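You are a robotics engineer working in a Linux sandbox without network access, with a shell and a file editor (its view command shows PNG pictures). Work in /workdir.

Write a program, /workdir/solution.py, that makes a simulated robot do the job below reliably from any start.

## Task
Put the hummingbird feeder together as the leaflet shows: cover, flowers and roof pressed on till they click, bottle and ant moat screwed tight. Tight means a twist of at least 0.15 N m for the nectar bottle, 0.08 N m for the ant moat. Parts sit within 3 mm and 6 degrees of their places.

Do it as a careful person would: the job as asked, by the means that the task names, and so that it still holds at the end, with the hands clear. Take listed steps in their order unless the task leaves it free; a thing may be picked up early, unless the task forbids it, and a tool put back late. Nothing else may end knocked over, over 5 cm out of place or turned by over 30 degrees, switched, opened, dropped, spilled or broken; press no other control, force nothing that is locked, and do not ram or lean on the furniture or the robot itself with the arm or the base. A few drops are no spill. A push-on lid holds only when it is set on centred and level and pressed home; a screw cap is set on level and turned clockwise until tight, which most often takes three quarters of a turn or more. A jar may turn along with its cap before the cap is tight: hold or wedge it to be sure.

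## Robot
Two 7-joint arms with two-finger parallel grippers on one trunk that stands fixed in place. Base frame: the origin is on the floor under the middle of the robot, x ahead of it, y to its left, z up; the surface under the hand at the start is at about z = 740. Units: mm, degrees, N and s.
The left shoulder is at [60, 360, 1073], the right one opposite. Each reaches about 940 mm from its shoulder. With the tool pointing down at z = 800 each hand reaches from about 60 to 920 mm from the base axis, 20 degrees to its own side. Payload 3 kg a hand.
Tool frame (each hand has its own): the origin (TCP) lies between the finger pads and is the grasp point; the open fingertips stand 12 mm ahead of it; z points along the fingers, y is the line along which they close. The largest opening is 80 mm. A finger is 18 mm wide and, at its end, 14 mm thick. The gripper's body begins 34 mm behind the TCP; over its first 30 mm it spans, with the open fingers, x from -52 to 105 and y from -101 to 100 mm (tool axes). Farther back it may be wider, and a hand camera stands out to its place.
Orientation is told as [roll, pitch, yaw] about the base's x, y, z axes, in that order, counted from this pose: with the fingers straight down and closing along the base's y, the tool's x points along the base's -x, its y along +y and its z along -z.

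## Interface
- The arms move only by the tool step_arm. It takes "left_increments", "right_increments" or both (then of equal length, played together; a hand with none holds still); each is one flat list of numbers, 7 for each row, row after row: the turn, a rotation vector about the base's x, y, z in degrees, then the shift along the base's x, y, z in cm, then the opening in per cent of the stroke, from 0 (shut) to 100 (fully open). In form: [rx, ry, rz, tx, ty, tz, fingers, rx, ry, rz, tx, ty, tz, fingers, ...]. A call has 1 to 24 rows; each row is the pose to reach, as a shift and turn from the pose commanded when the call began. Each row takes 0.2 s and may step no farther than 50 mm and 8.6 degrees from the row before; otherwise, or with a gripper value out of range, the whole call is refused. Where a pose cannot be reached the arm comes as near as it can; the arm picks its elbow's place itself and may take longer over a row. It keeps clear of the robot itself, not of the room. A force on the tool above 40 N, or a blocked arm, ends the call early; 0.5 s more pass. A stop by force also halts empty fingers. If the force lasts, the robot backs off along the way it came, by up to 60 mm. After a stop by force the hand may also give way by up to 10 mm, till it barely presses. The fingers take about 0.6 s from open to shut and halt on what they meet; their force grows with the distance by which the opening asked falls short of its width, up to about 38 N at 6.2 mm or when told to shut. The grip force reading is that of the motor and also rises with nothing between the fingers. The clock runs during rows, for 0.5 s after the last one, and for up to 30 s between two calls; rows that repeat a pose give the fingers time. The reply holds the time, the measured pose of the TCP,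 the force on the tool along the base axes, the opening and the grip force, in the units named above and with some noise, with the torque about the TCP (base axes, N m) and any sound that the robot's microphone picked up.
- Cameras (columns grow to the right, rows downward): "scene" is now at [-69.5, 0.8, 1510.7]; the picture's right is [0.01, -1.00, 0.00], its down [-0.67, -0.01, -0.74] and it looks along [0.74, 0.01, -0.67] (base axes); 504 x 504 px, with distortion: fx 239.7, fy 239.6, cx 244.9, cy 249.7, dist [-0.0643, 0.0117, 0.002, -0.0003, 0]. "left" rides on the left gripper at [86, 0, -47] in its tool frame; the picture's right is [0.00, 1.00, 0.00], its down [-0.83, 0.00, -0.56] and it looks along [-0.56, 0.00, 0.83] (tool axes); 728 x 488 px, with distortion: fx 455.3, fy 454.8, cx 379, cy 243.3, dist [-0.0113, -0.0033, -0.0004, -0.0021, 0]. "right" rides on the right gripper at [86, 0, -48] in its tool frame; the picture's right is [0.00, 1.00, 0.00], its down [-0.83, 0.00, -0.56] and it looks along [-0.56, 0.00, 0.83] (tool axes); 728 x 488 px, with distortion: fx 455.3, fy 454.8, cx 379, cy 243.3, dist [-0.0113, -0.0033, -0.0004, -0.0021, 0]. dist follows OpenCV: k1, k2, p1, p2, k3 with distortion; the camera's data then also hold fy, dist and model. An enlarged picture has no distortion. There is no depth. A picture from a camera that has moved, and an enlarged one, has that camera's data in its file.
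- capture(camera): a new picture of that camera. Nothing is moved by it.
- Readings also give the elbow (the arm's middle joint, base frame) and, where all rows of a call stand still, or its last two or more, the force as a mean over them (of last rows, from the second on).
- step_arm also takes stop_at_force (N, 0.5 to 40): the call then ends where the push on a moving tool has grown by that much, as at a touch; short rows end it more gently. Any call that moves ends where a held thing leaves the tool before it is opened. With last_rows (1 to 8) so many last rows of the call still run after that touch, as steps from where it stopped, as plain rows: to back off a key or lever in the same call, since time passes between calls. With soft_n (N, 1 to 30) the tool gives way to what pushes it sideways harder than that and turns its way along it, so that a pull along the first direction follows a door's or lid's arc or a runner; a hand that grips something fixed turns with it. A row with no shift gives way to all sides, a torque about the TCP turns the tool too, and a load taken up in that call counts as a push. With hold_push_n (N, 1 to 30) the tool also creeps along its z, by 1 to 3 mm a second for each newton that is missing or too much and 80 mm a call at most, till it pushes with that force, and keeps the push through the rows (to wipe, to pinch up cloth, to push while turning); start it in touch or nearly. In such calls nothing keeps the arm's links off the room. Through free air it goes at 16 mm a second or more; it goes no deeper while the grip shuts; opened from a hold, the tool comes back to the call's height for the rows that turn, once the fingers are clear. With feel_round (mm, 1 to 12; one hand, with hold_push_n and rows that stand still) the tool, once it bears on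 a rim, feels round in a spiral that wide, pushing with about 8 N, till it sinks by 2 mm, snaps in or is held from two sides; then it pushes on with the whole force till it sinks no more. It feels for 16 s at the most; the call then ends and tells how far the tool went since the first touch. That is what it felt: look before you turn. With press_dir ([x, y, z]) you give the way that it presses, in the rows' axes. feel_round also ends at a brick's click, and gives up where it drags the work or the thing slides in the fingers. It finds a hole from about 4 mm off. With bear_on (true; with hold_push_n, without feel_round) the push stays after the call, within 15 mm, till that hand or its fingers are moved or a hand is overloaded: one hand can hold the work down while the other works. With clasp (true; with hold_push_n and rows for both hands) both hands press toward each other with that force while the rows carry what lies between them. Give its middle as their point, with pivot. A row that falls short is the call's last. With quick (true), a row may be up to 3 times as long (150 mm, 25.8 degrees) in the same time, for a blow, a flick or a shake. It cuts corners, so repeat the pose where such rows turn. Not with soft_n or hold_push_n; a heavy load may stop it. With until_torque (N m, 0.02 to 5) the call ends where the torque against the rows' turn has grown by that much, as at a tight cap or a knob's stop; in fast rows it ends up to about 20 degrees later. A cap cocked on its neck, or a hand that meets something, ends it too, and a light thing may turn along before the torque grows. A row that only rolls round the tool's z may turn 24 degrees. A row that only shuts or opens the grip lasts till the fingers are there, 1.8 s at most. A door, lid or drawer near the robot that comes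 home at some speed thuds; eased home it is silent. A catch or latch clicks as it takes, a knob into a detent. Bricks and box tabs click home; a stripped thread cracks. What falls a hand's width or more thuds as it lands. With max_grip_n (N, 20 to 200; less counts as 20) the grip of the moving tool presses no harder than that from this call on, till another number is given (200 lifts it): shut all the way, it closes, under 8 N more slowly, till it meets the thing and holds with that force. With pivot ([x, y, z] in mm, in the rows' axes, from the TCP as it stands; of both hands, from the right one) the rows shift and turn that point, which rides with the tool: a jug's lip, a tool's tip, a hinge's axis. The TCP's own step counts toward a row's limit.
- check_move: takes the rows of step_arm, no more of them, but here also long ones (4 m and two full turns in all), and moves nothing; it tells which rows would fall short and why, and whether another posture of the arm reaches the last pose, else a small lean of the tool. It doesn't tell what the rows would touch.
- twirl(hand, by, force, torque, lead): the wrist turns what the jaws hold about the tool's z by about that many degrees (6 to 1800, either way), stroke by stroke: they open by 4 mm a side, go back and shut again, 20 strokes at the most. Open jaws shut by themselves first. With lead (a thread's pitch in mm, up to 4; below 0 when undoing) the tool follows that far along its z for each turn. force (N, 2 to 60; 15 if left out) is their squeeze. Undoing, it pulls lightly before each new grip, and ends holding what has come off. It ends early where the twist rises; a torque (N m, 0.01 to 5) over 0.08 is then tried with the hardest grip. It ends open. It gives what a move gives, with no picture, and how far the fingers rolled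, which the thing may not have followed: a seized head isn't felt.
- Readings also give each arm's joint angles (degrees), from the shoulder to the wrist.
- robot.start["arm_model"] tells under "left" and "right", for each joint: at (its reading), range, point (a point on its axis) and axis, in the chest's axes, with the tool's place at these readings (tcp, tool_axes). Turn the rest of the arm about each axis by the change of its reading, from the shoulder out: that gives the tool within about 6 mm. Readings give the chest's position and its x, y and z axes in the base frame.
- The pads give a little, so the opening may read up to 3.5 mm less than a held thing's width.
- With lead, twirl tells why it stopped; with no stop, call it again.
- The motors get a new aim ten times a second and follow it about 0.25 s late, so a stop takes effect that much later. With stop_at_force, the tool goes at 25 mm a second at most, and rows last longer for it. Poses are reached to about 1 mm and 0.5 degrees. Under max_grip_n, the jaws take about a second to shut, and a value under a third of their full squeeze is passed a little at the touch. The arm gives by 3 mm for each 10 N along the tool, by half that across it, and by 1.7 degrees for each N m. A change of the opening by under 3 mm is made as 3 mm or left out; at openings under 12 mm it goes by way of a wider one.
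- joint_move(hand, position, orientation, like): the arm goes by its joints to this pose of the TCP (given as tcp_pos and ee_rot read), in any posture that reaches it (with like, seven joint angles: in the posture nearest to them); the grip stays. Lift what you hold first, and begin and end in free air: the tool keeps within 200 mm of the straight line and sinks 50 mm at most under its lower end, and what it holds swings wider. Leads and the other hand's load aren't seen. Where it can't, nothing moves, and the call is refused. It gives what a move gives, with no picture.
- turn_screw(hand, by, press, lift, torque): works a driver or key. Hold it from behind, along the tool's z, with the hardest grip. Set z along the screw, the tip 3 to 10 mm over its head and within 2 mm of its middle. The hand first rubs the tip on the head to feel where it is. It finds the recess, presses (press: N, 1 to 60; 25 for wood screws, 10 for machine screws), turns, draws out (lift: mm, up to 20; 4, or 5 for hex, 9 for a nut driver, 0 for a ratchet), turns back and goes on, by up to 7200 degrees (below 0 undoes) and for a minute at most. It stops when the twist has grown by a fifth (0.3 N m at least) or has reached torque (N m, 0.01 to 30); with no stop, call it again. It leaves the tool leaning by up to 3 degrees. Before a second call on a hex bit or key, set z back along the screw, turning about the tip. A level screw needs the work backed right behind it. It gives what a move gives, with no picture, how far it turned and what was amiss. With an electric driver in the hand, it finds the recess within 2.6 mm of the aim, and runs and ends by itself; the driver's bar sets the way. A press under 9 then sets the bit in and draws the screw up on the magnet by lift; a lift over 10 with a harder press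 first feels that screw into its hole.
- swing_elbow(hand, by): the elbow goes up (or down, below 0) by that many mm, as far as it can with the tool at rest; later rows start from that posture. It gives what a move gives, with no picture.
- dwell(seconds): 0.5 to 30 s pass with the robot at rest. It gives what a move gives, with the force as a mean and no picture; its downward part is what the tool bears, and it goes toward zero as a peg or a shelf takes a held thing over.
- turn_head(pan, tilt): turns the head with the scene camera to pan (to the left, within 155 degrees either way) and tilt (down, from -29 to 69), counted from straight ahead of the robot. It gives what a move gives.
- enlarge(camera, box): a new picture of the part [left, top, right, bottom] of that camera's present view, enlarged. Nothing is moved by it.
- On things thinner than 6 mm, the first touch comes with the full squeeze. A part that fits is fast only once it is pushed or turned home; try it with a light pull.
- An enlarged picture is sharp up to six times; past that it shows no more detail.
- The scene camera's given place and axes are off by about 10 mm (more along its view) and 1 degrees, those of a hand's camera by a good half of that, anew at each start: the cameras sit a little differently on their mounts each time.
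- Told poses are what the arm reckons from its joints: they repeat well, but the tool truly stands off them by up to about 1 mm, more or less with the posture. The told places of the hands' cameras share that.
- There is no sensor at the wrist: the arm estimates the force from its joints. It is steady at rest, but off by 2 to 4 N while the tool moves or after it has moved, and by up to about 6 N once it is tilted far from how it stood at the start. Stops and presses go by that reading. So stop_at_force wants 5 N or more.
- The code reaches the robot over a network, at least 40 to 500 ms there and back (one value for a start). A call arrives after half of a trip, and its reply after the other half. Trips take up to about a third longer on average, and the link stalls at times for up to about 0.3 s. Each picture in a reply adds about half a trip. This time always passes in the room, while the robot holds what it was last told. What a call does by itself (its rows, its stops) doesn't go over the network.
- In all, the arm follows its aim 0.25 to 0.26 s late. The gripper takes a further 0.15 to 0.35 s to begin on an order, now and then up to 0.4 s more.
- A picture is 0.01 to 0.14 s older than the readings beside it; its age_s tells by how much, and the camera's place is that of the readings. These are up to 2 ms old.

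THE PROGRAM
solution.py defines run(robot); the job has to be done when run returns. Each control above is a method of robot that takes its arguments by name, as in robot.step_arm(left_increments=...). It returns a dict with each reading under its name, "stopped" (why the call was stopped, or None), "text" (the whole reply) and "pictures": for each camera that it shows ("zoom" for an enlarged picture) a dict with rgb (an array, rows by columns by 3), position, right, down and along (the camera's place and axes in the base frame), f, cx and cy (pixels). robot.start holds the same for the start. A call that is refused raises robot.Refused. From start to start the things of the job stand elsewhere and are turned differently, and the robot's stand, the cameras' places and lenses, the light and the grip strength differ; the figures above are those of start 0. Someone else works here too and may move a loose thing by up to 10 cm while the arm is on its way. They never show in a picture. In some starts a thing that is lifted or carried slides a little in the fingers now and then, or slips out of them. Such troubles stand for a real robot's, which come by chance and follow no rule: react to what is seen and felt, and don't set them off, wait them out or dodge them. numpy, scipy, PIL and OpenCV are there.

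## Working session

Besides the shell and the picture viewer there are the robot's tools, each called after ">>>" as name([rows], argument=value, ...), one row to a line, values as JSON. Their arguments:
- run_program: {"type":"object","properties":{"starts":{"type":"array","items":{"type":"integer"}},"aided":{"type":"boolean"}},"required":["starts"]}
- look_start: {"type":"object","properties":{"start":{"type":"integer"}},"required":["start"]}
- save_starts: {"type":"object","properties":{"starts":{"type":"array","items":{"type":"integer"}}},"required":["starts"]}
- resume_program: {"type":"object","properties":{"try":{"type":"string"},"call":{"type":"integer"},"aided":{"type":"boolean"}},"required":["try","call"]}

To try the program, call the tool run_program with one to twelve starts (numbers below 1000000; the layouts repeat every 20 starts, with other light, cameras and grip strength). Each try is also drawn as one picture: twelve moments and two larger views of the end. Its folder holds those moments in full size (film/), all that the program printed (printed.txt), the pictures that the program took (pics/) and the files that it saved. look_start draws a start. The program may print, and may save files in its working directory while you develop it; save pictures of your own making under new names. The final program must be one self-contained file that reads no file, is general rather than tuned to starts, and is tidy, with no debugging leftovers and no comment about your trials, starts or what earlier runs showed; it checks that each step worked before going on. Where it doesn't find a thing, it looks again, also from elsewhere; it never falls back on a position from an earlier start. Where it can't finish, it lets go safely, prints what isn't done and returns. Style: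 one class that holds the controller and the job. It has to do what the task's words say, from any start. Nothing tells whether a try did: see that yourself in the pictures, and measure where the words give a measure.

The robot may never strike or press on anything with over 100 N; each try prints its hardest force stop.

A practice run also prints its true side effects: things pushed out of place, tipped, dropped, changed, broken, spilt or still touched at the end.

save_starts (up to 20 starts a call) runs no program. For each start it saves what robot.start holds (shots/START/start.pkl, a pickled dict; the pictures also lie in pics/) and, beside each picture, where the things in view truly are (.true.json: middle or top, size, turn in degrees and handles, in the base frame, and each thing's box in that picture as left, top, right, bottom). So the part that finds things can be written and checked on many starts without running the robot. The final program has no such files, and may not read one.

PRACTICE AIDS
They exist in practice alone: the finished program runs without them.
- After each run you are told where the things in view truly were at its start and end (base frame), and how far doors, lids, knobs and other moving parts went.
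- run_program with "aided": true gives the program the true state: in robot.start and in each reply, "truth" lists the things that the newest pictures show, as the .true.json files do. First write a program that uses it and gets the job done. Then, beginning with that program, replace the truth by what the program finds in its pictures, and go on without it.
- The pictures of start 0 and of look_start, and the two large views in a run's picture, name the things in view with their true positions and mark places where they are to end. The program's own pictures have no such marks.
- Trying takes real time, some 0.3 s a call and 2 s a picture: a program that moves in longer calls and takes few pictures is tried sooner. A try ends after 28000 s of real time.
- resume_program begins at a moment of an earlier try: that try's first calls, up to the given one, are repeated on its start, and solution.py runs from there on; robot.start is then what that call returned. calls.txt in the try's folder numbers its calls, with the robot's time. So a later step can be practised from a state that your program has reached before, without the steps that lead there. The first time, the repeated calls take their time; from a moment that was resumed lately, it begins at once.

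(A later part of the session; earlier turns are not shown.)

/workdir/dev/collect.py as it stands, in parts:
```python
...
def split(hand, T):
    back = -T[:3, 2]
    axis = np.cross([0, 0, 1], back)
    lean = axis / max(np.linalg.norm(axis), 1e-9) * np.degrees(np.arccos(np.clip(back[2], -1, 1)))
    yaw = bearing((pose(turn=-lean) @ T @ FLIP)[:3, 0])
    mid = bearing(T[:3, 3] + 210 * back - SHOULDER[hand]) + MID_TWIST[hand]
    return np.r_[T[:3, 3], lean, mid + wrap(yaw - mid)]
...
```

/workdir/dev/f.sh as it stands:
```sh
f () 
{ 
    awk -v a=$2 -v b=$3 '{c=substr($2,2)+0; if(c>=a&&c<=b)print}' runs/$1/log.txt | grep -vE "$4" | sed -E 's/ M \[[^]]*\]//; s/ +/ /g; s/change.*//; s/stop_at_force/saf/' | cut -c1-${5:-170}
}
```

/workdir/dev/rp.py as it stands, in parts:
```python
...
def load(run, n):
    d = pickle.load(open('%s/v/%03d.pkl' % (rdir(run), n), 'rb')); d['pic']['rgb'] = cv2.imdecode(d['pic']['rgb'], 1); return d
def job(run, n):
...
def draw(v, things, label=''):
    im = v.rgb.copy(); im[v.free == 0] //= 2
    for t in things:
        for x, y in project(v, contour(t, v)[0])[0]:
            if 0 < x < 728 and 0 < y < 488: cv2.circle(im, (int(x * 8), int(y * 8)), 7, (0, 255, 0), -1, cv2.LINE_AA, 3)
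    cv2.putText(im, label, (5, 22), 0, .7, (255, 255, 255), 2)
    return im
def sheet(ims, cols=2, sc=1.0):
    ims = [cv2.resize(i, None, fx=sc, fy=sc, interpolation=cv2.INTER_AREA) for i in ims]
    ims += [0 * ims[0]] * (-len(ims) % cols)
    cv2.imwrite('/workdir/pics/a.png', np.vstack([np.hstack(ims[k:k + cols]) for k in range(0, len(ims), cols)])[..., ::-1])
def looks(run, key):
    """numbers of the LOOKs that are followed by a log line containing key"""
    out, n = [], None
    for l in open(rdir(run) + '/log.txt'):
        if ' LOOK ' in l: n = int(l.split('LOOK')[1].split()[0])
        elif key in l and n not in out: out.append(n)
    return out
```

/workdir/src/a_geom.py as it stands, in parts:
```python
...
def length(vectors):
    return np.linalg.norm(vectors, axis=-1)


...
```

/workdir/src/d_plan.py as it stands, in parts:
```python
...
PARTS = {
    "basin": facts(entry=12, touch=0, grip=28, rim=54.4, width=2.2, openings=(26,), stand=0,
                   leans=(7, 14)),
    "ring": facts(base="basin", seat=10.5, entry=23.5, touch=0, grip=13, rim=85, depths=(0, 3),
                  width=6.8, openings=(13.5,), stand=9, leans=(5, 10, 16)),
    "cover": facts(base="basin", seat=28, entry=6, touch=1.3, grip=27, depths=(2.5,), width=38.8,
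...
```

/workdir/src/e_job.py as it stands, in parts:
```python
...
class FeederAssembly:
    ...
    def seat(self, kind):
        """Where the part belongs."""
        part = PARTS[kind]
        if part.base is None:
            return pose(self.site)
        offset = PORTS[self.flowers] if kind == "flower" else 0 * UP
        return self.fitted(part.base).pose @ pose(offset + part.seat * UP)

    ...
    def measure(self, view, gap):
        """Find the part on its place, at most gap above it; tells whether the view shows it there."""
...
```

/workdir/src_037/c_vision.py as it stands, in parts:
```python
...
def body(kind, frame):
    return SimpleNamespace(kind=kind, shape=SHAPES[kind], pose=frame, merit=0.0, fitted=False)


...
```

```bash
cd /workdir; . dev/f.sh; grep -n "===== lay_in washer" runs/041_start{3,4}/log.txt; a=$(grep "===== lay_in washer" runs/041_start4/log.txt | awk '{print substr($2,2)}'); f 041_start4 $a $((a+50)) "xxx" 190 | head -50
```

```text
runs/041_start3/log.txt:245: 411.2 c197  ===== lay_in washer
runs/041_start4/log.txt:255: 528.6 c207  ===== lay_in washer
 528.6 c207 LOOK 49 right [475.5 59.6 905.3] tw10 sl0 j7 -43.9 cpu175
 528.6 c207 feeder True cover [464. 87.8 767.9] T0.0 y2 m0.88 ERR [ 1. -0.2 -0.1] trueT0 y-51 merit 0.64
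 528.6 c207 measure True [ 0.5 -0.8 0.7] flower [478. 49.9 776.6] T2.6 y-28 m0.81 ERR [-0.1 0.4 0.6] trueT0 y8
 528.6 c207 ===== lay_in washer
 528.6 c207 plan left washer [665.8 384.6 752. ] T0.0 y-1 m0.74 ERR [-2.2 -1.4 0.5] trueT0 y-91 cost14.7 open42 slant0 pitch0 gz13.8 tw24
 538.4 c210 LOOK 50 left [665.9 385.1 875.8] tw23 sl0 j7 -35.9 cpu177
 538.4 c210 observe True washer [667.2 385.9 752. ] T0.0 y-1 m0.77 ERR [-0.8 -0.1 0.5] trueT0 y-91
 538.4 c210 observe True roof [792.3 383.6 746. ] T0.0 y0 m0.83 ERR [-0.7 -0.4 0. ] trueT0 y-91
 538.4 c210 observe True perch tray [738.2 484. 740.2] T0.0 y-1 m0.76
 538.4 c210 plan left washer [667.2 385.9 752. ] T0.0 y-1 m0.77 ERR [-0.8 -0.1 0.5] trueT0 y-91 cost11.7 open42 slant0 pitch0 gz13.8 tw23
 541.4 c212 LOOK 51 left [666.9 385.5 800.3] tw23 sl0 j7 -39.2 cpu177
 541.4 c212 observe True washer [666.7 386.2 752. ] T0.0 y0 m0.74 ERR [-1.3 0.2 0.5] trueT0 y-91
 541.4 c212 plan left washer [667. 386.1 752. ] T0.0 y-0 m0.74 ERR [-1. 0.1 0.5] trueT0 y-91 cost11.7 open42 slant0 pitch0 gz13.8 tw24
 546.8 c214 ARM left {'saf': 7} [666.7, 385.9, 765.8] [-0.1, 0.2, -18.1] F [0.8, -0.1, 0.6] w 42.0 []
 548.3 c215 ARM left {} [666.7, 385.9, 765.9] [-0.1, 0.2, -18.1] F [0.9, -0.1, 0.6] w 23.6 []
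 548.3 c216 LOOK 52 left [666.7 385.9 765.9] tw24 sl0 j7 -38.9 cpu178
 548.3 c216 held False m0.30 washer [666.9 385.8 752. ] T0.0 y-0 m0.74 ERR [-1.1 -0.2 -0.5] trueT0 y-91 
 548.3 c217 LOOK 53 left [666.7 385.9 765.9] tw24 sl0 j7 -38.9 cpu178
 548.3 c217 held True m0.30 washer [669.4 385.1 751.6] T0.1 y0 m0.74 ERR [ 1.4 -0.9 -0.9] trueT0 y-91 
 553.4 c218 INHAND washer true [-0.9 -0.3 11.2] believed [-2.8 0.1 11.8] tilt 0 slant1 z874
 553.4 c219 LOOK 54 left [463.1 90.9 874.2] tw2 sl1 j7 -45.2 cpu178
 553.4 c220 LOOK 55 left [463.1 90.9 874.2] tw2 sl1 j7 -45.2 cpu178
 553.4 c220 held False m0.21 washer [463.8 88.3 859.9] T0.2 y-58 m0.74 ERR [-0.2 -1.7 0.4] trueT0 y-149 
 553.4 c220 RAISE hover RuntimeError('the washer has slipped out')
 553.4 c221 LOOK 56 left [463.1 90.9 874.2] tw2 sl1 j7 -45.2 cpu178
 553.4 c221 held False m0.17 washer [463.8 88.3 859.9] T0.2 y-58 m0.74 ERR [-0.2 -1.7 0.4] trueT0 y-149 
 553.4 c221 FORGET washer [463.8 88.3 859.9] T0.2 y-58 m0.74 ERR [-0.2 -1.7 0.4] trueT0 y-149
 557.4 c222 ARM left {} [463.3, 90.0, 873.8] [-0.1, 0.5, -76.3] F [0.8, -1.2, 0.5] w 42.4 []
 560.7 c225 LOOK 57 left [461.3 100.4 937. ] tw2 sl0 j7 -43.6 cpu178
 560.7 c225 search_feeder []
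 566.4 c227 LOOK 58 left [475.1 94.9 937.5] tw-71 sl0 j7 -116.7 cpu180
 566.4 c227 search_feeder []
 573.5 c229 LOOK 59 left [451.6 89.6 937.7] tw71 sl0 j7 26.3 cpu182
 573.5 c229 search_feeder []
 577.4 c231 LOOK 60 left [405.5 96.3 980. ] tw75 sl0 j7 31.1 cpu183
 586.5 c234 LOOK 61 left [520.5 99.5 980.1] tw-94 sl0 j7 -140.2 cpu185
 595.6 c237 LOOK 62 left [407. 76.9 980. ] tw95 sl0 j7 51.6 cpu187
 602.1 c239 LOOK 63 left [ 560.4 249.9 1129.7] tw-32 sl0 j7 -73.1 cpu189
 610.4 c242 LOOK 64 right [ 519.5 -259.7 1129.7] tw33 sl0 j7 -80.0 cpu189
 610.4 c242 observe True roof [795.8 386.7 741.4] T0.0 y-0 m0.70 ERR [ 2.8 2.7 -4.6] trueT0 y-91
 610.4 c242 observe True moat [ 721.4 -232.4 741.2] T0.0 y-0 m0.87 ERR [-0.6 -0.4 -2.8] trueT0 y-89
 610.4 c242 observe True flower tray [ 717.5 -129.5 740. ] T0.0 y1 m0.81
 610.4 c242 observe True bottle [ 778.3 -163.1 743.6] T0.0 y0 m0.71 ERR [-2.7 -2.1 -0.4] trueT0 y-89
 610.4 c242 observe True perch tray [739.4 477.9 740.2] T0.0 y-1 m0.81
 610.4 c242 new washer [ 609.1 -228.1 755.7] T14.7 y-63 m0.50 ERR [ 145.8 -316.5 -26.9] trueT0 y-144
 610.4 c242 plan right washer [ 609.1 -228.1 755.7] T14.7 y-63 m0.50 ERR [ 145.8 -316.5 -26.9] trueT0 y-144 cost12.7 open42 slant15 pitch0 gz13.8 tw47
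 620.8 c244 LOOK 65 right [ 597.3 -199.1 874.8] tw45 sl15 j7 -69.6 cpu196
 620.8 c244 observe False washer [ 609.1 -228.1 755.7] T14.7 y-63 m0.50 ERR [ 145.8 -316.5 -26.9] trueT0 y-144
 620.8 c244 FORGET washer [ 609.1 -228.1 755.7] T14.7 y-63 m0.50 ERR [ 145.8 -316.5 -26.9] trueT0 y-144
 620.8 c244 RAISE fetch RuntimeError('the washer is not where it was seen')
```

```bash
cd /workdir && . dev/f.sh; a=$(grep "===== lay_in washer" runs/041_start3/log.txt | awk '{print substr($2,2)}'); f 041_start3 $a $((a+95)) "search_feeder \[\]" 175 | head -75
```

```text
 411.2 c197 LOOK 48 right [459.5 37.3 904.7] tw33 sl0 j7 -53.9 cpu151
 411.2 c197 feeder True cover [452.8 66.6 768. ] T0.0 y-0 m0.85 ERR [-0.2 -1.4 -0. ] trueT0 y-54 merit 0.70
 411.2 c197 measure True [ 0.1 -0.4 0.4] flower [465. 28.6 776.4] T1.5 y-39 m0.90 ERR [-0.2 -1.2 0.4] trueT0 y69
 411.2 c197 ===== lay_in washer
 411.2 c197 plan left washer [652.6 384.5 752. ] T0.0 y-1 m0.77 ERR [-1.4 0.5 0.5] trueT0 y-94 cost14.5 open42 slant0 pitch0 gz13.8 tw24
 417.1 c198 JOINTS [-147.2, 55.1, 127.5, 150.5, -42.1, 75.4, 8.8]
 420.3 c200 LOOK 49 left [652.1 384.9 875.7] tw24 sl0 j7 -34.0 cpu152
 420.3 c200 observe True washer [653. 384.3 752. ] T0.0 y0 m0.81 ERR [-1. 0.3 0.5] trueT0 y-94
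 420.3 c200 observe True roof [778.4 375.3 745. ] T0.0 y0 m0.82 ERR [-0.6 0.3 -1. ] trueT0 y-94
 420.3 c200 observe True perch tray [728.9 478.8 740.1] T0.0 y-4 m0.80
 420.3 c200 plan left washer [653. 384.3 752. ] T0.0 y0 m0.81 ERR [-1. 0.3 0.5] trueT0 y-94 cost11.6 open42 slant0 pitch0 gz13.8 tw25
 422.3 c202 LOOK 50 left [653.4 383.9 801. ] tw25 sl0 j7 -37.0 cpu153
 422.3 c202 observe True washer [653.8 384.3 752. ] T0.0 y0 m0.76 ERR [-0.2 0.3 0.5] trueT0 y-94
 422.3 c202 plan left washer [653.4 384.3 752. ] T0.0 y-0 m0.76 ERR [-0.6 0.3 0.5] trueT0 y-94 cost11.5 open42 slant0 pitch0 gz13.8 tw25
 426.5 c204 ARM left {'saf': 7} [654.0, 385.0, 766.1] [0.2, -0.1, -18.0] F [-1.6, -0.1, -1.3] w 41.9 []
 427.7 c205 ARM left {} [652.8, 384.3, 766.1] [0.0, 0.3, -18.0] F [-1.1, 0.8, -1.0] w 23.8 []
 427.7 c206 LOOK 51 left [652.8 384.3 766.1] tw25 sl0 j7 -38.9 cpu153
 427.7 c206 held True m0.60 washer [653.3 384.1 752. ] T0.0 y-0 m0.76 ERR [-0.7 0.1 -0.5] trueT0 y-94 
 429.5 c207 INHAND washer true [-1.3 0.1 11.4] believed [-0.6 0. 11.6] tilt 0 slant0 z796
 429.5 c208 LOOK 52 left [652.8 384.3 796.4] tw25 sl0 j7 -37.4 cpu153
 429.5 c208 held True m0.49 washer [653.3 384.1 782.3] T0.0 y-0 m0.76 ERR [-0.7 0.1 -0.2] trueT0 y-94 
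 432.6 c209 INHAND washer true [11.8 10.8 67.2] believed [-0.6 0. 11.6] tilt 0 slant0 z874
 432.6 c209 ARM left {} [452.5, 67.7, 874.1] [0.0, 0.4, -84.0] F [0.2, 0.1, -0.7] w 22.8 ['stopped in row 11 (left hand): the held thing left the tool; the commanded pose is n
 432.6 c209 RAISE move RuntimeError('the arm was stopped on its way')
 432.6 c210 LOOK 53 left [452.5 67.7 874.1] tw-2 sl0 j7 -49.5 cpu153
 432.6 c210 held False m0.03 washer [452.6 67.2 860. ] T0.1 y-66 m0.76 ERR [ -9.4 -13.9 55.5] trueT0 y-156 
 432.6 c210 FORGET washer [452.6 67.2 860. ] T0.1 y-66 m0.76 ERR [ -9.4 -13.9 55.5] trueT0 y-156
 434.3 c211 ARM left {} [452.7, 67.8, 874.1] [0.0, 0.3, -83.9] F [0.3, 0.0, -0.7] w 41.9 []
 436.9 c214 LOOK 54 left [451.2 79.4 937.6] tw-3 sl0 j7 -48.5 cpu154
 436.9 c214 search_feeder ['washer [462.3 79.5 803.3] T28.1 y-77 m0.73 ERR [ 0. -0.4 -1.5] trueT0 y-156']
 436.9 c214 plan left washer [462.3 79.5 803.3] T28.1 y-77 m0.73 ERR [ 0. -0.4 -1.5] trueT0 y-156 cost23.2 open42 slant23 pitch6 gz13.8 tw17
 442.1 c216 LOOK 55 left [456.8 128.2 916.9] tw12 sl23 j7 -65.7 cpu156
 442.1 c216 observe True washer [460.7 84. 806.7] T0.0 y-120 m0.86 ERR [-1.3 3. 2.2] trueT0 y-156
 442.1 c216 plan left washer [460.7 84. 806.7] T0.0 y-120 m0.86 ERR [-1.3 3. 2.2] trueT0 y-156 cost11.1 open42 slant0 pitch0 gz13.8 tw13
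 445.2 c218 LOOK 56 left [460.7 83.8 855.1] tw13 sl0 j7 -37.0 cpu157
 445.2 c218 observe True washer [461.5 82.4 805.8] T0.0 y-0 m0.86 ERR [-0.5 1.4 1.3] trueT0 y-156
 445.2 c218 plan left washer [461.2 82.8 805.9] T0.0 y0 m0.86 ERR [-0.8 1.8 1.4] trueT0 y-156 cost11.6 open42 slant0 pitch0 gz13.8 tw8
 450.2 c220 ARM left {'saf': 7} [461.0, 83.3, 819.6] [0.0, 0.1, -71.8] F [1.1, -0.7, -0.4] w 41.9 []
 451.4 c221 ARM left {} [461.1, 83.4, 819.6] [0.0, 0.1, -71.8] F [1.2, -0.9, -0.1] w 24.0 []
 451.4 c222 LOOK 57 left [461.1 83.4 819.6] tw8 sl0 j7 -44.6 cpu158
 451.4 c222 held True m0.37 washer [461.3 82.8 805.9] T0.0 y0 m0.86 ERR [-0.7 1.8 1.4] trueT0 y-156 
 453.3 c223 INHAND washer true [-3.1 0.1 13.6] believed [-0.6 -0. 11.2] tilt 0 slant0 z850
 453.3 c224 LOOK 58 left [460.9 82.9 849.6] tw8 sl0 j7 -42.4 cpu158
 453.3 c224 held False m0.28 washer [461.1 82.3 835.9] T0.0 y0 m0.86 ERR [-0.9 2.3 2.4] trueT0 y-156 
 453.3 c224 RAISE fetch RuntimeError('the fingers did not get the washer')
 453.3 c225 LOOK 59 left [460.9 82.9 849.6] tw8 sl0 j7 -42.4 cpu159
 453.3 c225 held True m0.31 washer [461.1 82.3 835.9] T0.0 y0 m0.86 ERR [-0.9 2.3 2.4] trueT0 y-156 
 457.1 c228 LOOK 60 left [453.6 67. 873.5] tw-2 sl0 j7 -50.4 cpu159
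 457.1 c229 LOOK 61 left [453.6 67. 873.5] tw-2 sl0 j7 -50.4 cpu159
 457.1 c229 held False m0.27 washer [453.6 66.4 859.8] T0.1 y-12 m0.86 ERR [-0.4 2.4 1.3] trueT0 y-168 
 457.1 c229 RAISE hover RuntimeError('the washer has slipped out')
 457.1 c230 LOOK 62 left [453.6 67. 873.5] tw-2 sl0 j7 -50.4 cpu159
 457.1 c230 held False m0.25 washer [453.6 66.4 859.8] T0.1 y-12 m0.86 ERR [-0.4 2.4 1.3] trueT0 y-168 
 457.1 c230 FORGET washer [453.6 66.4 859.8] T0.1 y-12 m0.86 ERR [-0.4 2.4 1.3] trueT0 y-168
 459.3 c231 ARM left {} [453.5, 67.1, 873.6] [-0.1, 0.2, -84.0] F [0.0, 0.4, -0.5] w 42.0 []
 461.9 c234 LOOK 63 left [451.7 79.5 937.6] tw-3 sl0 j7 -48.5 cpu159
 466.5 c236 LOOK 64 left [464.5 72.8 938. ] tw-71 sl0 j7 -117.1 cpu161
 472.9 c238 LOOK 65 left [439.7 68.9 937.5] tw71 sl0 j7 25.8 cpu163
 476.0 c240 LOOK 66 left [396.4 77.1 980.1] tw75 sl0 j7 30.8 cpu164
 483.8 c243 LOOK 67 left [511.2 75.3 979.7] tw-95 sl0 j7 -140.9 cpu166
 492.0 c246 LOOK 68 left [396.5 58.4 979.6] tw95 sl0 j7 51.1 cpu168
 497.6 c248 LOOK 69 left [ 559.7 250.2 1130.4] tw-33 sl0 j7 -73.9 cpu170
 502.5 c250 JOINTS [-147.0, 55.6, 128.4, 149.5, -41.5, 76.9, 8.7]
 509.5 c251 JOINTS joint_move [30.2, -53.0, -49.8, 149.8, -39.0, 74.9, 6.6]
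 512.9 c253 LOOK 70 right [ 519.7 -259.6 1129.3] tw33 sl0 j7 -52.5 cpu170
 512.9 c253 observe True roof [783.7 381.1 743. ] T0.0 y-0 m0.69 ERR [ 4.7 6.1 -3. ] trueT0 y-94
 512.9 c253 observe True moat [ 708.7 -229. 744.3] T0.0 y0 m0.80 ERR [-0.3 -1. 0.3] trueT0 y-93
 512.9 c253 observe True perch tray [733.1 468.3 740.1] T0.0 y-5 m0.77
 512.9 c253 observe True flower tray [ 713.9 -124.2 740. ] T0.0 y-3 m0.81
 512.9 c253 observe True bottle [ 773.2 -161.6 743.5] T0.0 y-0 m0.72 ERR [ 1.2 -0.6 -0.5] trueT0 y-93
 512.9 c253 new washer [ 552. -468. 753.8] T33.2 y-87 m0.50 ERR [ 99.9 -537.6 -38.1] trueT127 y-165
 512.9 c253 plan right washer [ 552. -468. 753.8] T33.2 y-87 m0.50 ERR [ 99.9 -537.6 -38.1] trueT127 y-165 cost15.6 open42 slant33 pitch0 gz13.8 tw36
 522.4 c255 LOOK 71 right [ 545.9 -399.5 856.7] tw29 sl33 j7 -25.1 cpu177
 522.4 c255 observe False washer [ 552. -468. 753.8] T33.2 y-87 m0.50 ERR [ 99.9 -537.6 -38.1] trueT127 y-165
 522.4 c255 FORGET washer [ 552. -468. 753.8] T33.2 y-87 m0.50 ERR [ 99.9 -537.6 -38.1] trueT127 y-165
```

```bash
cd /workdir && cat dev/rp.py; python3 - <<'E'
import cv2,pickle,numpy as np
def raw(run,n):
    d=pickle.load(open(f'runs/{run}/v/{n:03d}.pkl','rb')); return cv2.imdecode(d['pic']['rgb'],1)[...,::-1]
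rows=[]
for items in ([('041_start4',52),('041_start4',54),('041_start3',51),('041_start3',61)],[('041_start4',57),('041_start4',58),('041_start3',63),('041_start3',64)]):
    for ov in (0,1):
        r=[]
        for run,n in items:
            im=raw(run,n) if not ov else cv2.imread(f'runs/{run}/v/{n:03d}.jpg')
            c=im[170:390,270:490] if n<57 or n==61 else im[60:280,270:490]
            r.append(cv2.resize(c,(300,300),interpolation=cv2.INTER_CUBIC))
        if not ov or len(rows)<2: rows.append(np.hstack(r))
cv2.imwrite('/tmp/m.png',np.vstack(rows))
E
```

```text
import pickle, glob, sys, time, os
for _f in sorted(glob.glob('/workdir/src/[a-e]_*.py')): exec(compile(open(_f).read(), _f, 'exec'))
np.set_printoptions(suppress=True, linewidth=220, precision=1)
NAME = {'basin': 'feeder basin', 'ring': 'perch ring', 'washer': 'neck washer', 'cover': 'feeder cover', 'crown': 'feeder cover', 'flower': 'feeder flower', 'bottle': 'nectar bottle', 'roof': 'copper roof', 'moat': 'ant moat', 'flower tray': 'flower tray', 'perch tray': 'perch tray', 'leaflet': 'feeder leaflet'}
HH = {'basin': 34, 'ring': 11, 'washer': 5, 'cover': 36, 'crown': 36, 'flower': 24, 'bottle': 128, 'roof': 46, 'moat': 62, 'flower tray': 22, 'perch tray': 16, 'leaflet': 266}
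def rdir(run): return glob.glob('/workdir/runs/%s' % run.replace('_', '_start', 1) if 'start' not in run else run)[0]
def load(run, n):
    d = pickle.load(open('%s/v/%03d.pkl' % (rdir(run), n), 'rb')); d['pic']['rgb'] = cv2.imdecode(d['pic']['rgb'], 1); return d
def job(run, n):
    d = load(run, n); st = d['state']; j = FeederAssembly.__new__(FeederAssembly); j.work = None; j.things = []
    for k, v in st.items():
        if k != 'things': setattr(j, k, v)
    j.leads = []; j.flowers = st.get('flowers', 5 - len(st.get('ports', ())))
    for e in st['things']:
        t = body(e['kind'], e['pose']); t.fitted = e['fitted']; t.merit = e['merit']; j.things.append(t)
        if e['work']: j.work = t
        if t.kind == 'cover': t.shape = COVERS[j.flowers]
    if not hasattr(j, 'wanted'): j.wanted = {k: t.count for k, t in THINGS.items()}; j.misses = []
    j.tool = lambda hand=None: d['tool']
    j.readings = {j.hand + '_grip_width': d['width']}
    if run[:3] <= '023':
        M = pickle.load(open('/workdir/dev/mounts.pkl', 'rb')); j.mounts = {h: M[run, h] for h in SHOULDER}
    v = make_view(d['pic'], d['tool'], j.mounts[j.hand], d['width']); v.rgb = d['pic']['rgb']; v.tool = d['tool']; v.truth = d['truth']
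    return j, v
def err(t, truth):
    c = [o for o in truth if o['name'] == NAME.get(t.kind)]
    if not c: return None, None
    p = carried(t.pose, UP * HH[t.kind] / 2 + (66 * (t.kind == 'leaflet'), 0, 0)); o = min(c, key=lambda o: length(p - o['centre']))
    return p - o['centre'], o
def desc(t, truth=()):
    s = '%s %s T%.1f y%.0f m%.2f' % (t.kind, t.pose[:3, 3], tilt_of(t.pose), bearing(t.pose[:3, 0]), t.merit)
    e, o = err(t, truth)
    return s + (' ERR %s trueT%d y%d' % (e, o['tilt'], o['yaw']) if o else '')
def draw(v, things, label=''):
    im = v.rgb.copy(); im[v.free == 0] //= 2
    for t in things:
        for x, y in project(v, contour(t, v)[0])[0]:
            if 0 < x < 728 and 0 < y < 488: cv2.circle(im, (int(x * 8), int(y * 8)), 7, (0, 255, 0), -1, cv2.LINE_AA, 3)
    cv2.putText(im, label, (5, 22), 0, .7, (255, 255, 255), 2)
    return im
def sheet(ims, cols=2, sc=1.0):
    ims = [cv2.resize(i, None, fx=sc, fy=sc, interpolation=cv2.INTER_AREA) for i in ims]
    ims += [0 * ims[0]] * (-len(ims) % cols)
    cv2.imwrite('/workdir/pics/a.png', np.vstack([np.hstack(ims[k:k + cols]) for k in range(0, len(ims), cols)])[..., ::-1])
def looks(run, key):
    """numbers of the LOOKs that are followed by a log line containing key"""
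    out, n = [], None
    for l in open(rdir(run) + '/log.txt'):
        if ' LOOK ' in l: n = int(l.split('LOOK')[1].split()[0])
        elif key in l and n not in out: out.append(n)
    return out
```

View /tmp/m.png

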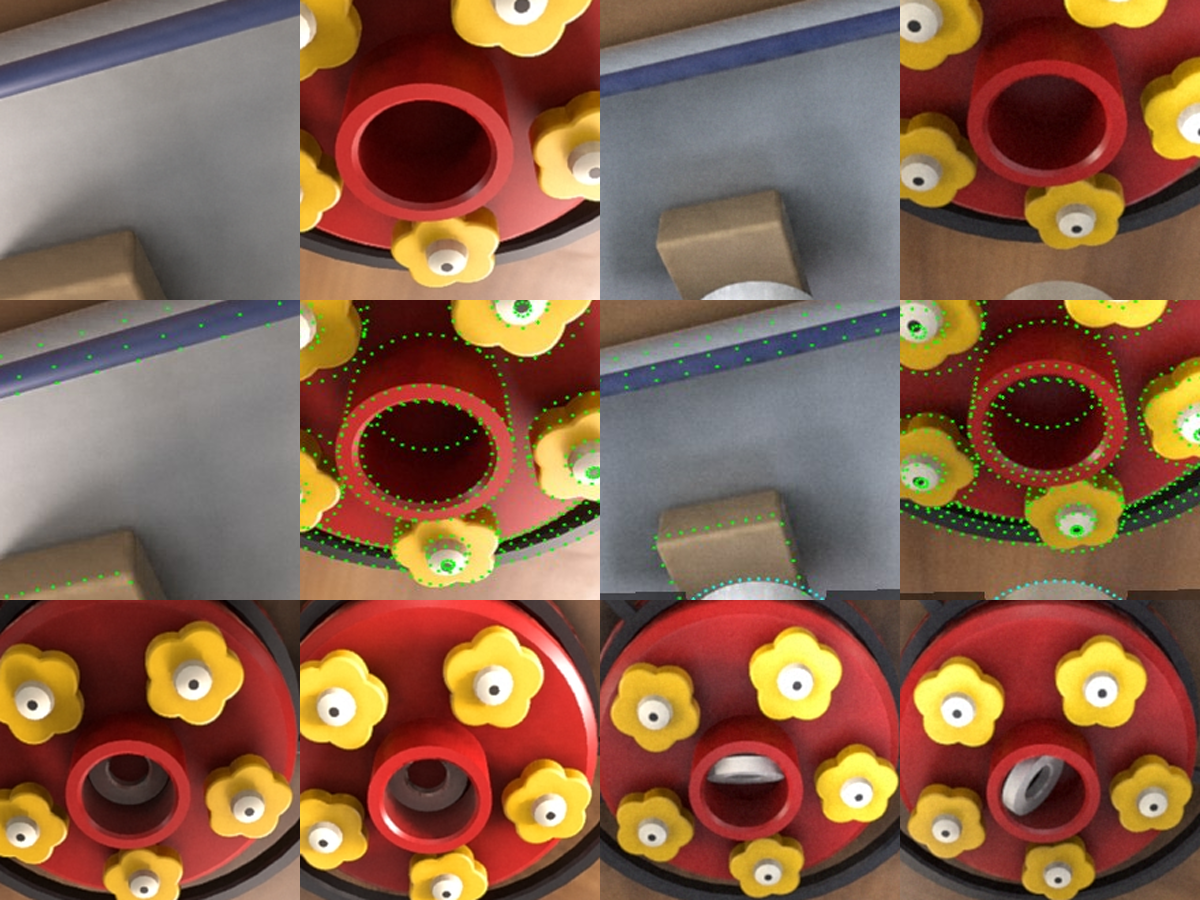

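```bash
cd /workdir && cat > dev/t_wh.py <<'E'
exec(open('dev/rp.py').read())
ims=[]
for run,n in (('041_4',52),('041_4',54),('041_3',51),('041_3',61),('041_3',53),('041_16',None)):
    if n is None: n=[k for k in looks(run,'held True') if job(run,k)[0].work.kind=='washer'][-1]
    j,v=job(run,n)
    a=draw(v,[j.work],'')[330:485,260:500]; b=(np.dstack([v.colours['white']]*3)*255).astype(np.uint8)[330:485,260:500]
    ims.append(np.hstack([v.rgb[330:485,260:500],a,b]))
sheet(ims,2,0.9)
E
python3 dev/t_wh.py; grep -h "held .* washer" runs/0{29,38,41}_start*/log.txt | awk '{for(i=1;i<=NF;i++) if($i=="held") print substr($(i+2),2)}' | sort -n | tr '\n' ' '
```

```text
0.03 0.04 0.05 0.17 0.21 0.22 0.25 0.25 0.27 0.28 0.28 0.30 0.30 0.30 0.30 0.31 0.31 0.31 0.32 0.32 0.34 0.34 0.34 0.36 0.36 0.37 0.37 0.38 0.39 0.39 0.40 0.42 0.42 0.43 0.43 0.44 0.44 0.44 0.44 0.44 0.45 0.45 0.45 0.46 0.46 0.46 0.46 0.46 0.47 0.47 0.47 0.47 0.48 0.48 0.48 0.48 0.48 0.48 0.49 0.49 0.49 0.49 0.49 0.49 0.49 0.49 0.50 0.51 0.51 0.51 0.51 0.51 0.51 0.52 0.52 0.52 0.52 0.53 0.53 0.53 0.53 0.53 0.53 0.54 0.54 0.54 0.54 0.54 0.54 0.54 0.54 0.54 0.54 0.54 0.55 0.55 0.55 0.55 0.55 0.55 0.55 0.55 0.55 0.55 0.55 0.55 0.56 0.56 0.56 0.56 0.56 0.56 0.56 0.56 0.57 0.57 0.57 0.57 0.57 0.57 0.58 0.58 0.58 0.58 0.58 0.58 0.58 0.58 0.59 0.59 0.59 0.59 0.59 0.59 0.60 0.60 0.60 0.60 0.60 0.60 0.60 0.60 0.60 0.60 0.60 0.61 0.61 0.61 0.61 0.61 0.61 0.61 0.62 0.62 0.62 0.62 0.62 0.62 0.62 0.62 0.62 0.62 0.63 0.63 0.63 0.63 0.63 0.63 0.64 0.65 0.65 0.65 0.67 
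```

View /workdir/pics/a.png

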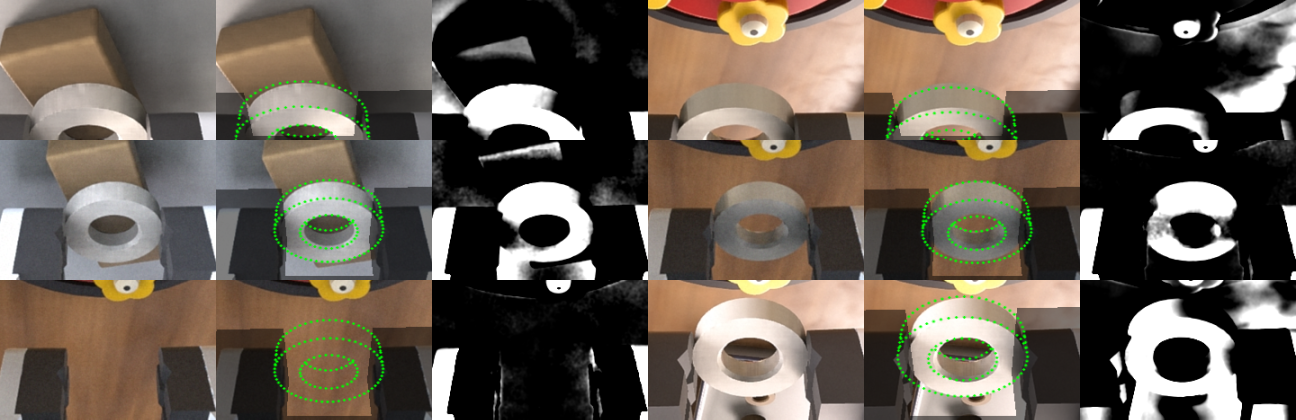

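```bash
cd /workdir && for k in washer ring cover flower bottle roof moat; do echo -n "$k: "; grep -h "measure .* $k \[" runs/0{38,41}_start*/log.txt | grep -o " m0\.[0-9]*" | sort | awk '{a[NR]=$1} END{print NR, a[1],a[2],a[3],a[int(NR/2)],a[NR]}'; done; grep -c "measure False" runs/0{38,41}_start*/log.txt | grep -v ":0"; cat > dev/t_ws.py <<'E'
exec(open('dev/rp.py').read())
W=[]
for d in sorted(glob.glob('runs/0[34][81]_start*')):
    run=os.path.basename(d).replace('start','')
    for key in ('held True','held False'):
        for n in looks(run,key):
            e=load(run,n); w=[t for t in e['state']['things'] if t['work']]
            if w and w[0]['kind']=='washer':
                o=[o for o in e['truth'] if o['name']=='neck washer']
                W.append((bool(o) and length(np.array(o[0]['centre'])-e['tool'][:3,3])<20, e['width']))
print('held',sorted(w for h,w in W if h)[:12],'empty',sorted(w for h,w in W if not h))
for d in sorted(glob.glob('runs/0[34][81]_start*')):
    run=os.path.basename(d).replace('start',''); L=open(d+'/log.txt').read().split('\n'); kind=None; out=[]
    for l in L:
        if '=====' in l: kind=l.split()[-1]
        if ' LOOK ' in l: n=int(l.split('LOOK')[1].split()[0])
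        if 'search_feeder' in l and 'RAISE' not in l and 'File' not in l and len(out)<6 and kind in PARTS:
            j,v=job(run,n); j.work=body(kind,j.seat(kind)); j.things.append(j.work); gap=0 if kind in('washer','ring') else PARTS[kind].touch+2
            _r=recognise; last=[]
            def recognise(*a,**k): last.append(_r(*a,**k)); return last[-1]
            ok=j.measure(v,gap); recognise=_r
            out.append('%s%d:%s%.2f'%(kind[:2],n,'Y' if ok else '',last[-1].merit))
    if out: print(run,*out)
E
python3 dev/t_ws.py
```

```text
washer: 22 m0.53 m0.60 m0.64 m0.72 m0.80
ring: 24 m0.58 m0.60 m0.63 m0.69 m0.77
cover: 48 m0.84 m0.84 m0.84 m0.87 m0.92
flower: 203 m0.36 m0.38 m0.46 m0.87 m0.93
bottle: 184 m0.56 m0.57 m0.57 m0.61 m0.68
roof: 38 m0.79 m0.79 m0.79 m0.84 m0.87
moat: 135 m0.78 m0.79 m0.79 m0.82 m0.87
runs/038_start7/log.txt:2Traceback (most recent call last):
  File "/workdir/dev/t_ws.py", line 6, in <module>
    for n in looks(run,key):
             ~~~~~^^^^^^^^^
  File "<string>", line 48, in looks
FileNotFoundError: [Errno 2] No such file or directory: '/workdir/runs/031_start5/log.txt'
```

```bash
cd /workdir && . dev/f.sh; for s in 1 14 18; do a=$(grep "INJECT drop bottle" runs/041_start$s/log.txt | awk '{print substr($2,2)}'); echo "## $s"; f 041_start$s $a $((a+62)) "search_feeder \[\]|LOOK|ARM|observe True (flower tray|moat|roof|perch|leaf)" 160 | head -24; done; for s in 6 9 10; do grep -A60 "INJECT drop bottle" runs/041_start$s/log.txt | grep -E " new |plan" | head -2 | sed -E 's/ +/ /g' | cut -c1-170; done;  for s in 6 13 15 19; do grep -A60 "INJECT drop moat" runs/041_start$s/log.txt | grep -E "plan" | head -1 | sed -E 's/ +/ /g' | cut -c1-170; done
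```

```text
## 1
 434.3 c213 INHAND bottle true [-1.2 -0.2 49.8] believed [ 0.2 0.1 49.1] tilt 0 slant0 z888
 434.3 c213 INJECT drop bottle 20 60 0
 437.3 c215 INHAND bottle true [-30.3 -88.8 129.2] believed [ 0.2 0.1 49.1] tilt 71 slant0 z908
 438.7 c216 INHAND bottle true [-24.1 -60.7 134.9] believed [ 0.2 0.1 49.1] tilt 85 slant0 z908
 440.2 c217 FORGET bottle [634.3 -65. 794.7] T0.0 y-1 m0.66 ERR [51.3 41. 85.7] trueT85 y-88
 505.6 c234 JOINTS [-147.1, 55.2, 127.4, 150.7, -42.4, 75.1, 9.2]
 509.1 c236 new bottle [ 646.7 -103.1 773.1] T88.7 y1 m0.58 ERR [-0.3 1.7 1.6] trueT85 y-88
 509.1 c236 plan left bottle [ 646.7 -103.1 773.1] T88.7 y1 m0.58 ERR [-0.3 1.7 1.6] trueT85 y-88 cost26.3 open74 slant47 pitch42 gz112.2 tw-78
 527.8 c239 observe True bottle [ 646.8 -102. 769.5] T85.6 y2 m0.62 ERR [0.1 1. 1.4] trueT85 y-88
 527.8 c239 plan left bottle [ 646.8 -102. 769.5] T85.6 y2 m0.62 ERR [0.1 1. 1.4] trueT85 y-88 cost23.2 open74 slant44 pitch42 gz112.2 tw-77
 532.3 c241 observe True bottle [ 647.5 -102.8 769.9] T86.0 y1 m0.60 ERR [0.7 0.4 1.4] trueT85 y-88
 532.3 c241 plan left bottle [ 647.2 -102.5 769.7] T85.8 y-0 m0.60 ERR [0.4 0.7 1.4] trueT85 y-88 cost23.3 open74 slant44 pitch42 gz112.2 tw-77
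 541.6 c245 INHAND bottle true [29.5 -0.2 37.4] believed [30.5 -0. 37. ] tilt 85 slant44 z810
 546.8 c246 INHAND bottle true [29.2 0. 37.9] believed [30.5 -0. 37. ] tilt 17 slant36 z948
 548.2 c247 INHAND bottle true [29.5 0.4 37.5] believed [30.5 -0. 37. ] tilt 1 slant42 z965
 548.2 c248 held True m0.65 bottle [432.8 207.1 851.3] T0.4 y91 m0.60 ERR [-0.7 0. -1.7] trueT1 y-11 
 548.2 c248 feeder False cover [433.5 208. 768. ] T0.0 y6 m0.81 ERR [-0.5 1. -0. ] trueT0 y-120 merit 0.00
 552.2 c249 INHAND bottle true [28.9 -0.4 37.4] believed [30.7 -0.2 38.8] tilt 42 slant0 z1046
 552.2 c250 feeder False cover [433.5 208. 768. ] T0.0 y6 m0.81 ERR [-0.5 1. -0. ] trueT0 y-120 merit 0.00
 555.2 c252 feeder False cover [433.5 208. 768. ] T0.0 y6 m0.81 ERR [-0.5 1. -0. ] trueT0 y-120 merit 0.01
 560.9 c253 JOINTS [-114.4, 36.9, 144.0, 151.3, -23.5, 62.2, 46.1]
 562.3 c254 JOINTS [-112.6, 39.4, 144.4, 152.9, -24.5, 63.0, 72.8]
 562.3 c255 feeder False cover [433.5 208. 768. ] T0.0 y6 m0.81 ERR [-0.5 1. -0. ] trueT0 y-120 merit 0.02
 562.3 c255 RAISE hover RuntimeError('the feeder is not to be seen')
## 14
 488.8 c236 INHAND bottle true [-1.5 0.3 50.7] believed [-0. 0.1 49.2] tilt 0 slant0 z889
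 488.8 c236 INJECT drop bottle 30 20 0
 492.0 c238 INHAND bottle true [-76.7 42.5 145.9] believed [-0. 0.1 49.2] tilt 90 slant0 z918
 493.5 c239 INHAND bottle true [-103.2 -23.5 145.9] believed [-0. 0.1 49.2] tilt 90 slant0 z918
 495.2 c240 FORGET bottle [727.6 -59.8 805. ] T0.0 y-1 m0.74 ERR [-55.4 -89.8 97. ] trueT90 y-4
 560.4 c258 new bottle [775.9 -35.7 773.8] T90.6 y84 m0.57 ERR [-1.8 -2. 1.1] trueT90 y-4
 560.4 c258 plan left bottle [775.9 -35.7 773.8] T90.6 y84 m0.57 ERR [-1.8 -2. 1.1] trueT90 y-4 cost68.3 open74 slant33 pitch60 gz111.5 tw-39
 577.2 c259 JOINTS [149.4, -63.6, -124.0, 90.7, -30.1, 34.7, -74.7]
 577.2 c260 observe True bottle [776.9 -33.4 773.8] T90.5 y83 m0.65 ERR [-0.8 0.3 1.3] trueT90 y-4
 577.2 c260 plan left bottle [776.9 -33.4 773.8] T90.5 y83 m0.65 ERR [-0.8 0.3 1.3] trueT90 y-4 cost69.4 open74 slant27 pitch66 gz111.2 tw-37
 581.9 c261 JOINTS [144.0, -50.3, -112.3, 87.2, -22.7, 50.9, -71.9]
 588.1 c262 JOINTS joint_move [-35.9, 49.9, 67.3, 87.3, -22.2, 50.8, -72.0]
 590.8 c264 observe True bottle [775.4 -33.6 771.4] T89.9 y-109 m0.63 ERR [-1.5 0.2 -0.4] trueT90 y-4
 590.8 c264 plan left bottle [775.6 -33.8 771.8] T89.9 y-176 m0.63 ERR [-1.4 -0. -0.1] trueT90 y-4 cost69.1 open74 slant32 pitch60 gz111.5 tw-40
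 600.3 c268 INHAND bottle true [-39.4 1.1 27. ] believed [-39.4 0. 26.4] tilt 90 slant32 z804
 600.3 c268 site [670. 270. 740.]
 606.3 c269 INHAND bottle true [-39.9 0.9 26.7] believed [-39.4 0. 26.4] tilt 14 slant46 z877
 607.1 c270 INHAND bottle true [-39.2 0.3 27.4] believed [-39.4 0. 26.4] tilt 12 slant48 z878
 613.8 c273 FORGET bottle [679.8 257.6 743.1] T11.9 y-42 m0.63 ERR [ 71. -69.9 37.7] trueT90 y45
 613.8 c273 RAISE hover RuntimeError('the bottle needs another grip')
 618.2 c276 new bottle [646.8 292.7 767.9] T88.5 y-45 m0.60 ERR [0.7 0.1 1.6] trueT90 y45
 618.2 c276 plan left bottle [646.8 292.7 767.9] T88.5 y-45 m0.60 ERR [0.7 0.1 1.6] trueT90 y45 cost62.9 open74 slant35 pitch54 gz111.8 tw-13
 627.8 c278 observe True bottle [645. 291. 768.4] T90.2 y130 m0.63 ERR [-0.5 -1.1 0.2] trueT90 y45
 627.8 c278 plan left bottle [645. 291. 768.4] T90.2 y130 m0.63 ERR [-0.5 -1.1 0.2] trueT90 y45 cost64.1 open74 slant30 pitch60 gz111.5 tw-12
## 18
 582.0 c258 INHAND bottle true [-1.2 -0.1 49.7] believed [ 0.4 -0.2 49.2] tilt 0 slant0 z888
 582.0 c258 INJECT drop bottle 30 170 0
 586.0 c260 INHAND bottle true [-22.4 94.6 150. ] believed [ 0.4 -0.2 49.2] tilt 90 slant0 z918
 589.2 c262 FORGET bottle [579.6 -22.2 804.4] T0.0 y-1 m0.69 ERR [ 62.6 -76.2 100.4] trueT90 y-74
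 652.8 c278 JOINTS [-138.8, 64.6, 123.0, 149.1, -49.6, 83.4, 15.4]
 681.6 c285 JOINTS [-138.7, 64.8, 124.2, 148.3, -48.7, 84.5, 15.3]
 688.3 c286 JOINTS joint_move [41.9, -65.2, -56.0, 148.2, -49.3, 85.0, 16.0]
 693.2 c287 JOINTS [139.9, -52.2, -80.5, 103.5, -50.9, 89.7, -88.5]
 694.6 c288 JOINTS [151.6, -53.3, -85.3, 93.5, -52.9, 92.3, -103.1]
 694.6 c289 new bottle [579.1 70.1 773.7] T92.1 y-162 m0.54 ERR [ 0.4 -1.1 3.4] trueT90 y-74
 694.6 c289 plan left bottle [579.1 70.1 773.7] T92.1 y-162 m0.54 ERR [ 0.4 -1.1 3.4] trueT90 y-74 cost78.2 open66 slant45 pitch48 gz112.0 tw-69
 719.9 c290 JOINTS joint_move [-28.8, 50.9, 93.2, 93.8, -50.8, 90.6, -104.2]
 726.3 c292 JOINTS [-141.3, 62.0, 124.0, 149.8, -47.8, 80.8, 13.6]
 734.9 c295 observe True bottle [579.8 71.8 769.7] T89.8 y14 m0.50 ERR [1.2 0.5 1.9] trueT90 y-74
 734.9 c295 plan left bottle [579.8 71.8 769.7] T89.8 y14 m0.50 ERR [1.2 0.5 1.9] trueT90 y-74 cost62.5 open66 slant43 pitch48 gz112.0 tw-70
 741.5 c297 observe False bottle [579.8 71.8 769.7] T89.8 y14 m0.50 ERR [1.2 0.5 1.9] trueT90 y-74
 741.5 c297 FORGET bottle [579.8 71.8 769.7] T89.8 y14 m0.50 ERR [1.2 0.5 1.9] trueT90 y-74
 741.5 c297 RAISE fetch RuntimeError('the bottle is not where it was seen')
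 814.0 c316 JOINTS [-141.1, 62.3, 125.2, 148.9, -46.9, 82.2, 13.5]
 820.6 c317 JOINTS joint_move [36.1, -58.8, -53.4, 149.2, -44.6, 79.4, 11.5]
 823.5 c319 new bottle [576.7 70. 767. ] T86.9 y17 m0.59 ERR [-1.8 -1.3 2.5] trueT90 y-74
 823.5 c319 plan left bottle [576.7 70. 767. ] T86.9 y17 m0.59 ERR [-1.8 -1.3 2.5] trueT90 y-74 cost33.9 open66 slant40 pitch48 gz112.0 tw-71
 723.4 c286 new bottle [ 648.6 -187.8 744.1] T0.1 y0 m0.71 ERR [-1.2 -0.8 0.1] trueT0 y-90
 723.4 c286 plan right bottle [ 648.6 -187.8 744.1] T0.1 y0 m0.71 ERR [-1.2 -0.8 0.1] trueT0 y-90 cost5.4 open74 slant0 pitch0 gz113.0 tw-7
 491.4 c261 new bottle [ 661.3 -158.6 745. ] T0.4 y-0 m0.79 ERR [-0.4 -0.8 1. ] trueT0 y-91
 491.4 c261 plan right bottle [ 661.3 -158.6 745. ] T0.4 y-0 m0.79 ERR [-0.4 -0.8 1. ] trueT0 y-91 cost5.6 open74 slant0 pitch0 gz113.0 tw-9
 627.7 c284 new bottle [680.3 -20.8 744.1] T0.2 y0 m0.75 ERR [ 0.4 -0. 0.1] trueT0 y-90
 627.7 c284 plan right bottle [680.3 -20.8 744.1] T0.2 y0 m0.75 ERR [ 0.4 -0. 0.1] trueT0 y-90 cost6.5 open74 slant0 pitch0 gz113.0 tw-20
1082.2 c465 plan right moat [ 553.4 -154.8 744.8] T0.2 y0 m0.80 ERR [-0.6 0. 0.8] trueT0 y-90 cost4.7 open66 slant0 pitch0 gz36.0 tw-13
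 870.5 c430 plan right moat [ 696.2 -308.5 744.7] T0.6 y-0 m0.76 ERR [-0. 0.2 0.7] trueT0 y-90 cost5.6 open66 slant1 pitch0 gz36.0 tw5
 916.9 c456 plan right moat [ 546. -128.8 752.9] T49.8 y30 m0.84 ERR [ 0.4 -0.5 -0.1] trueT50 y-75 cost11.8 open66 slant27 pitch24 gz35.3 tw-32
 918.2 c417 plan right moat [ 543.4 -155.3 745.5] T0.4 y0 m0.79 ERR [0.2 0.6 1.5] trueT0 y-98 cost6.6 open66 slant0 pitch0 gz36.0 tw-14
```

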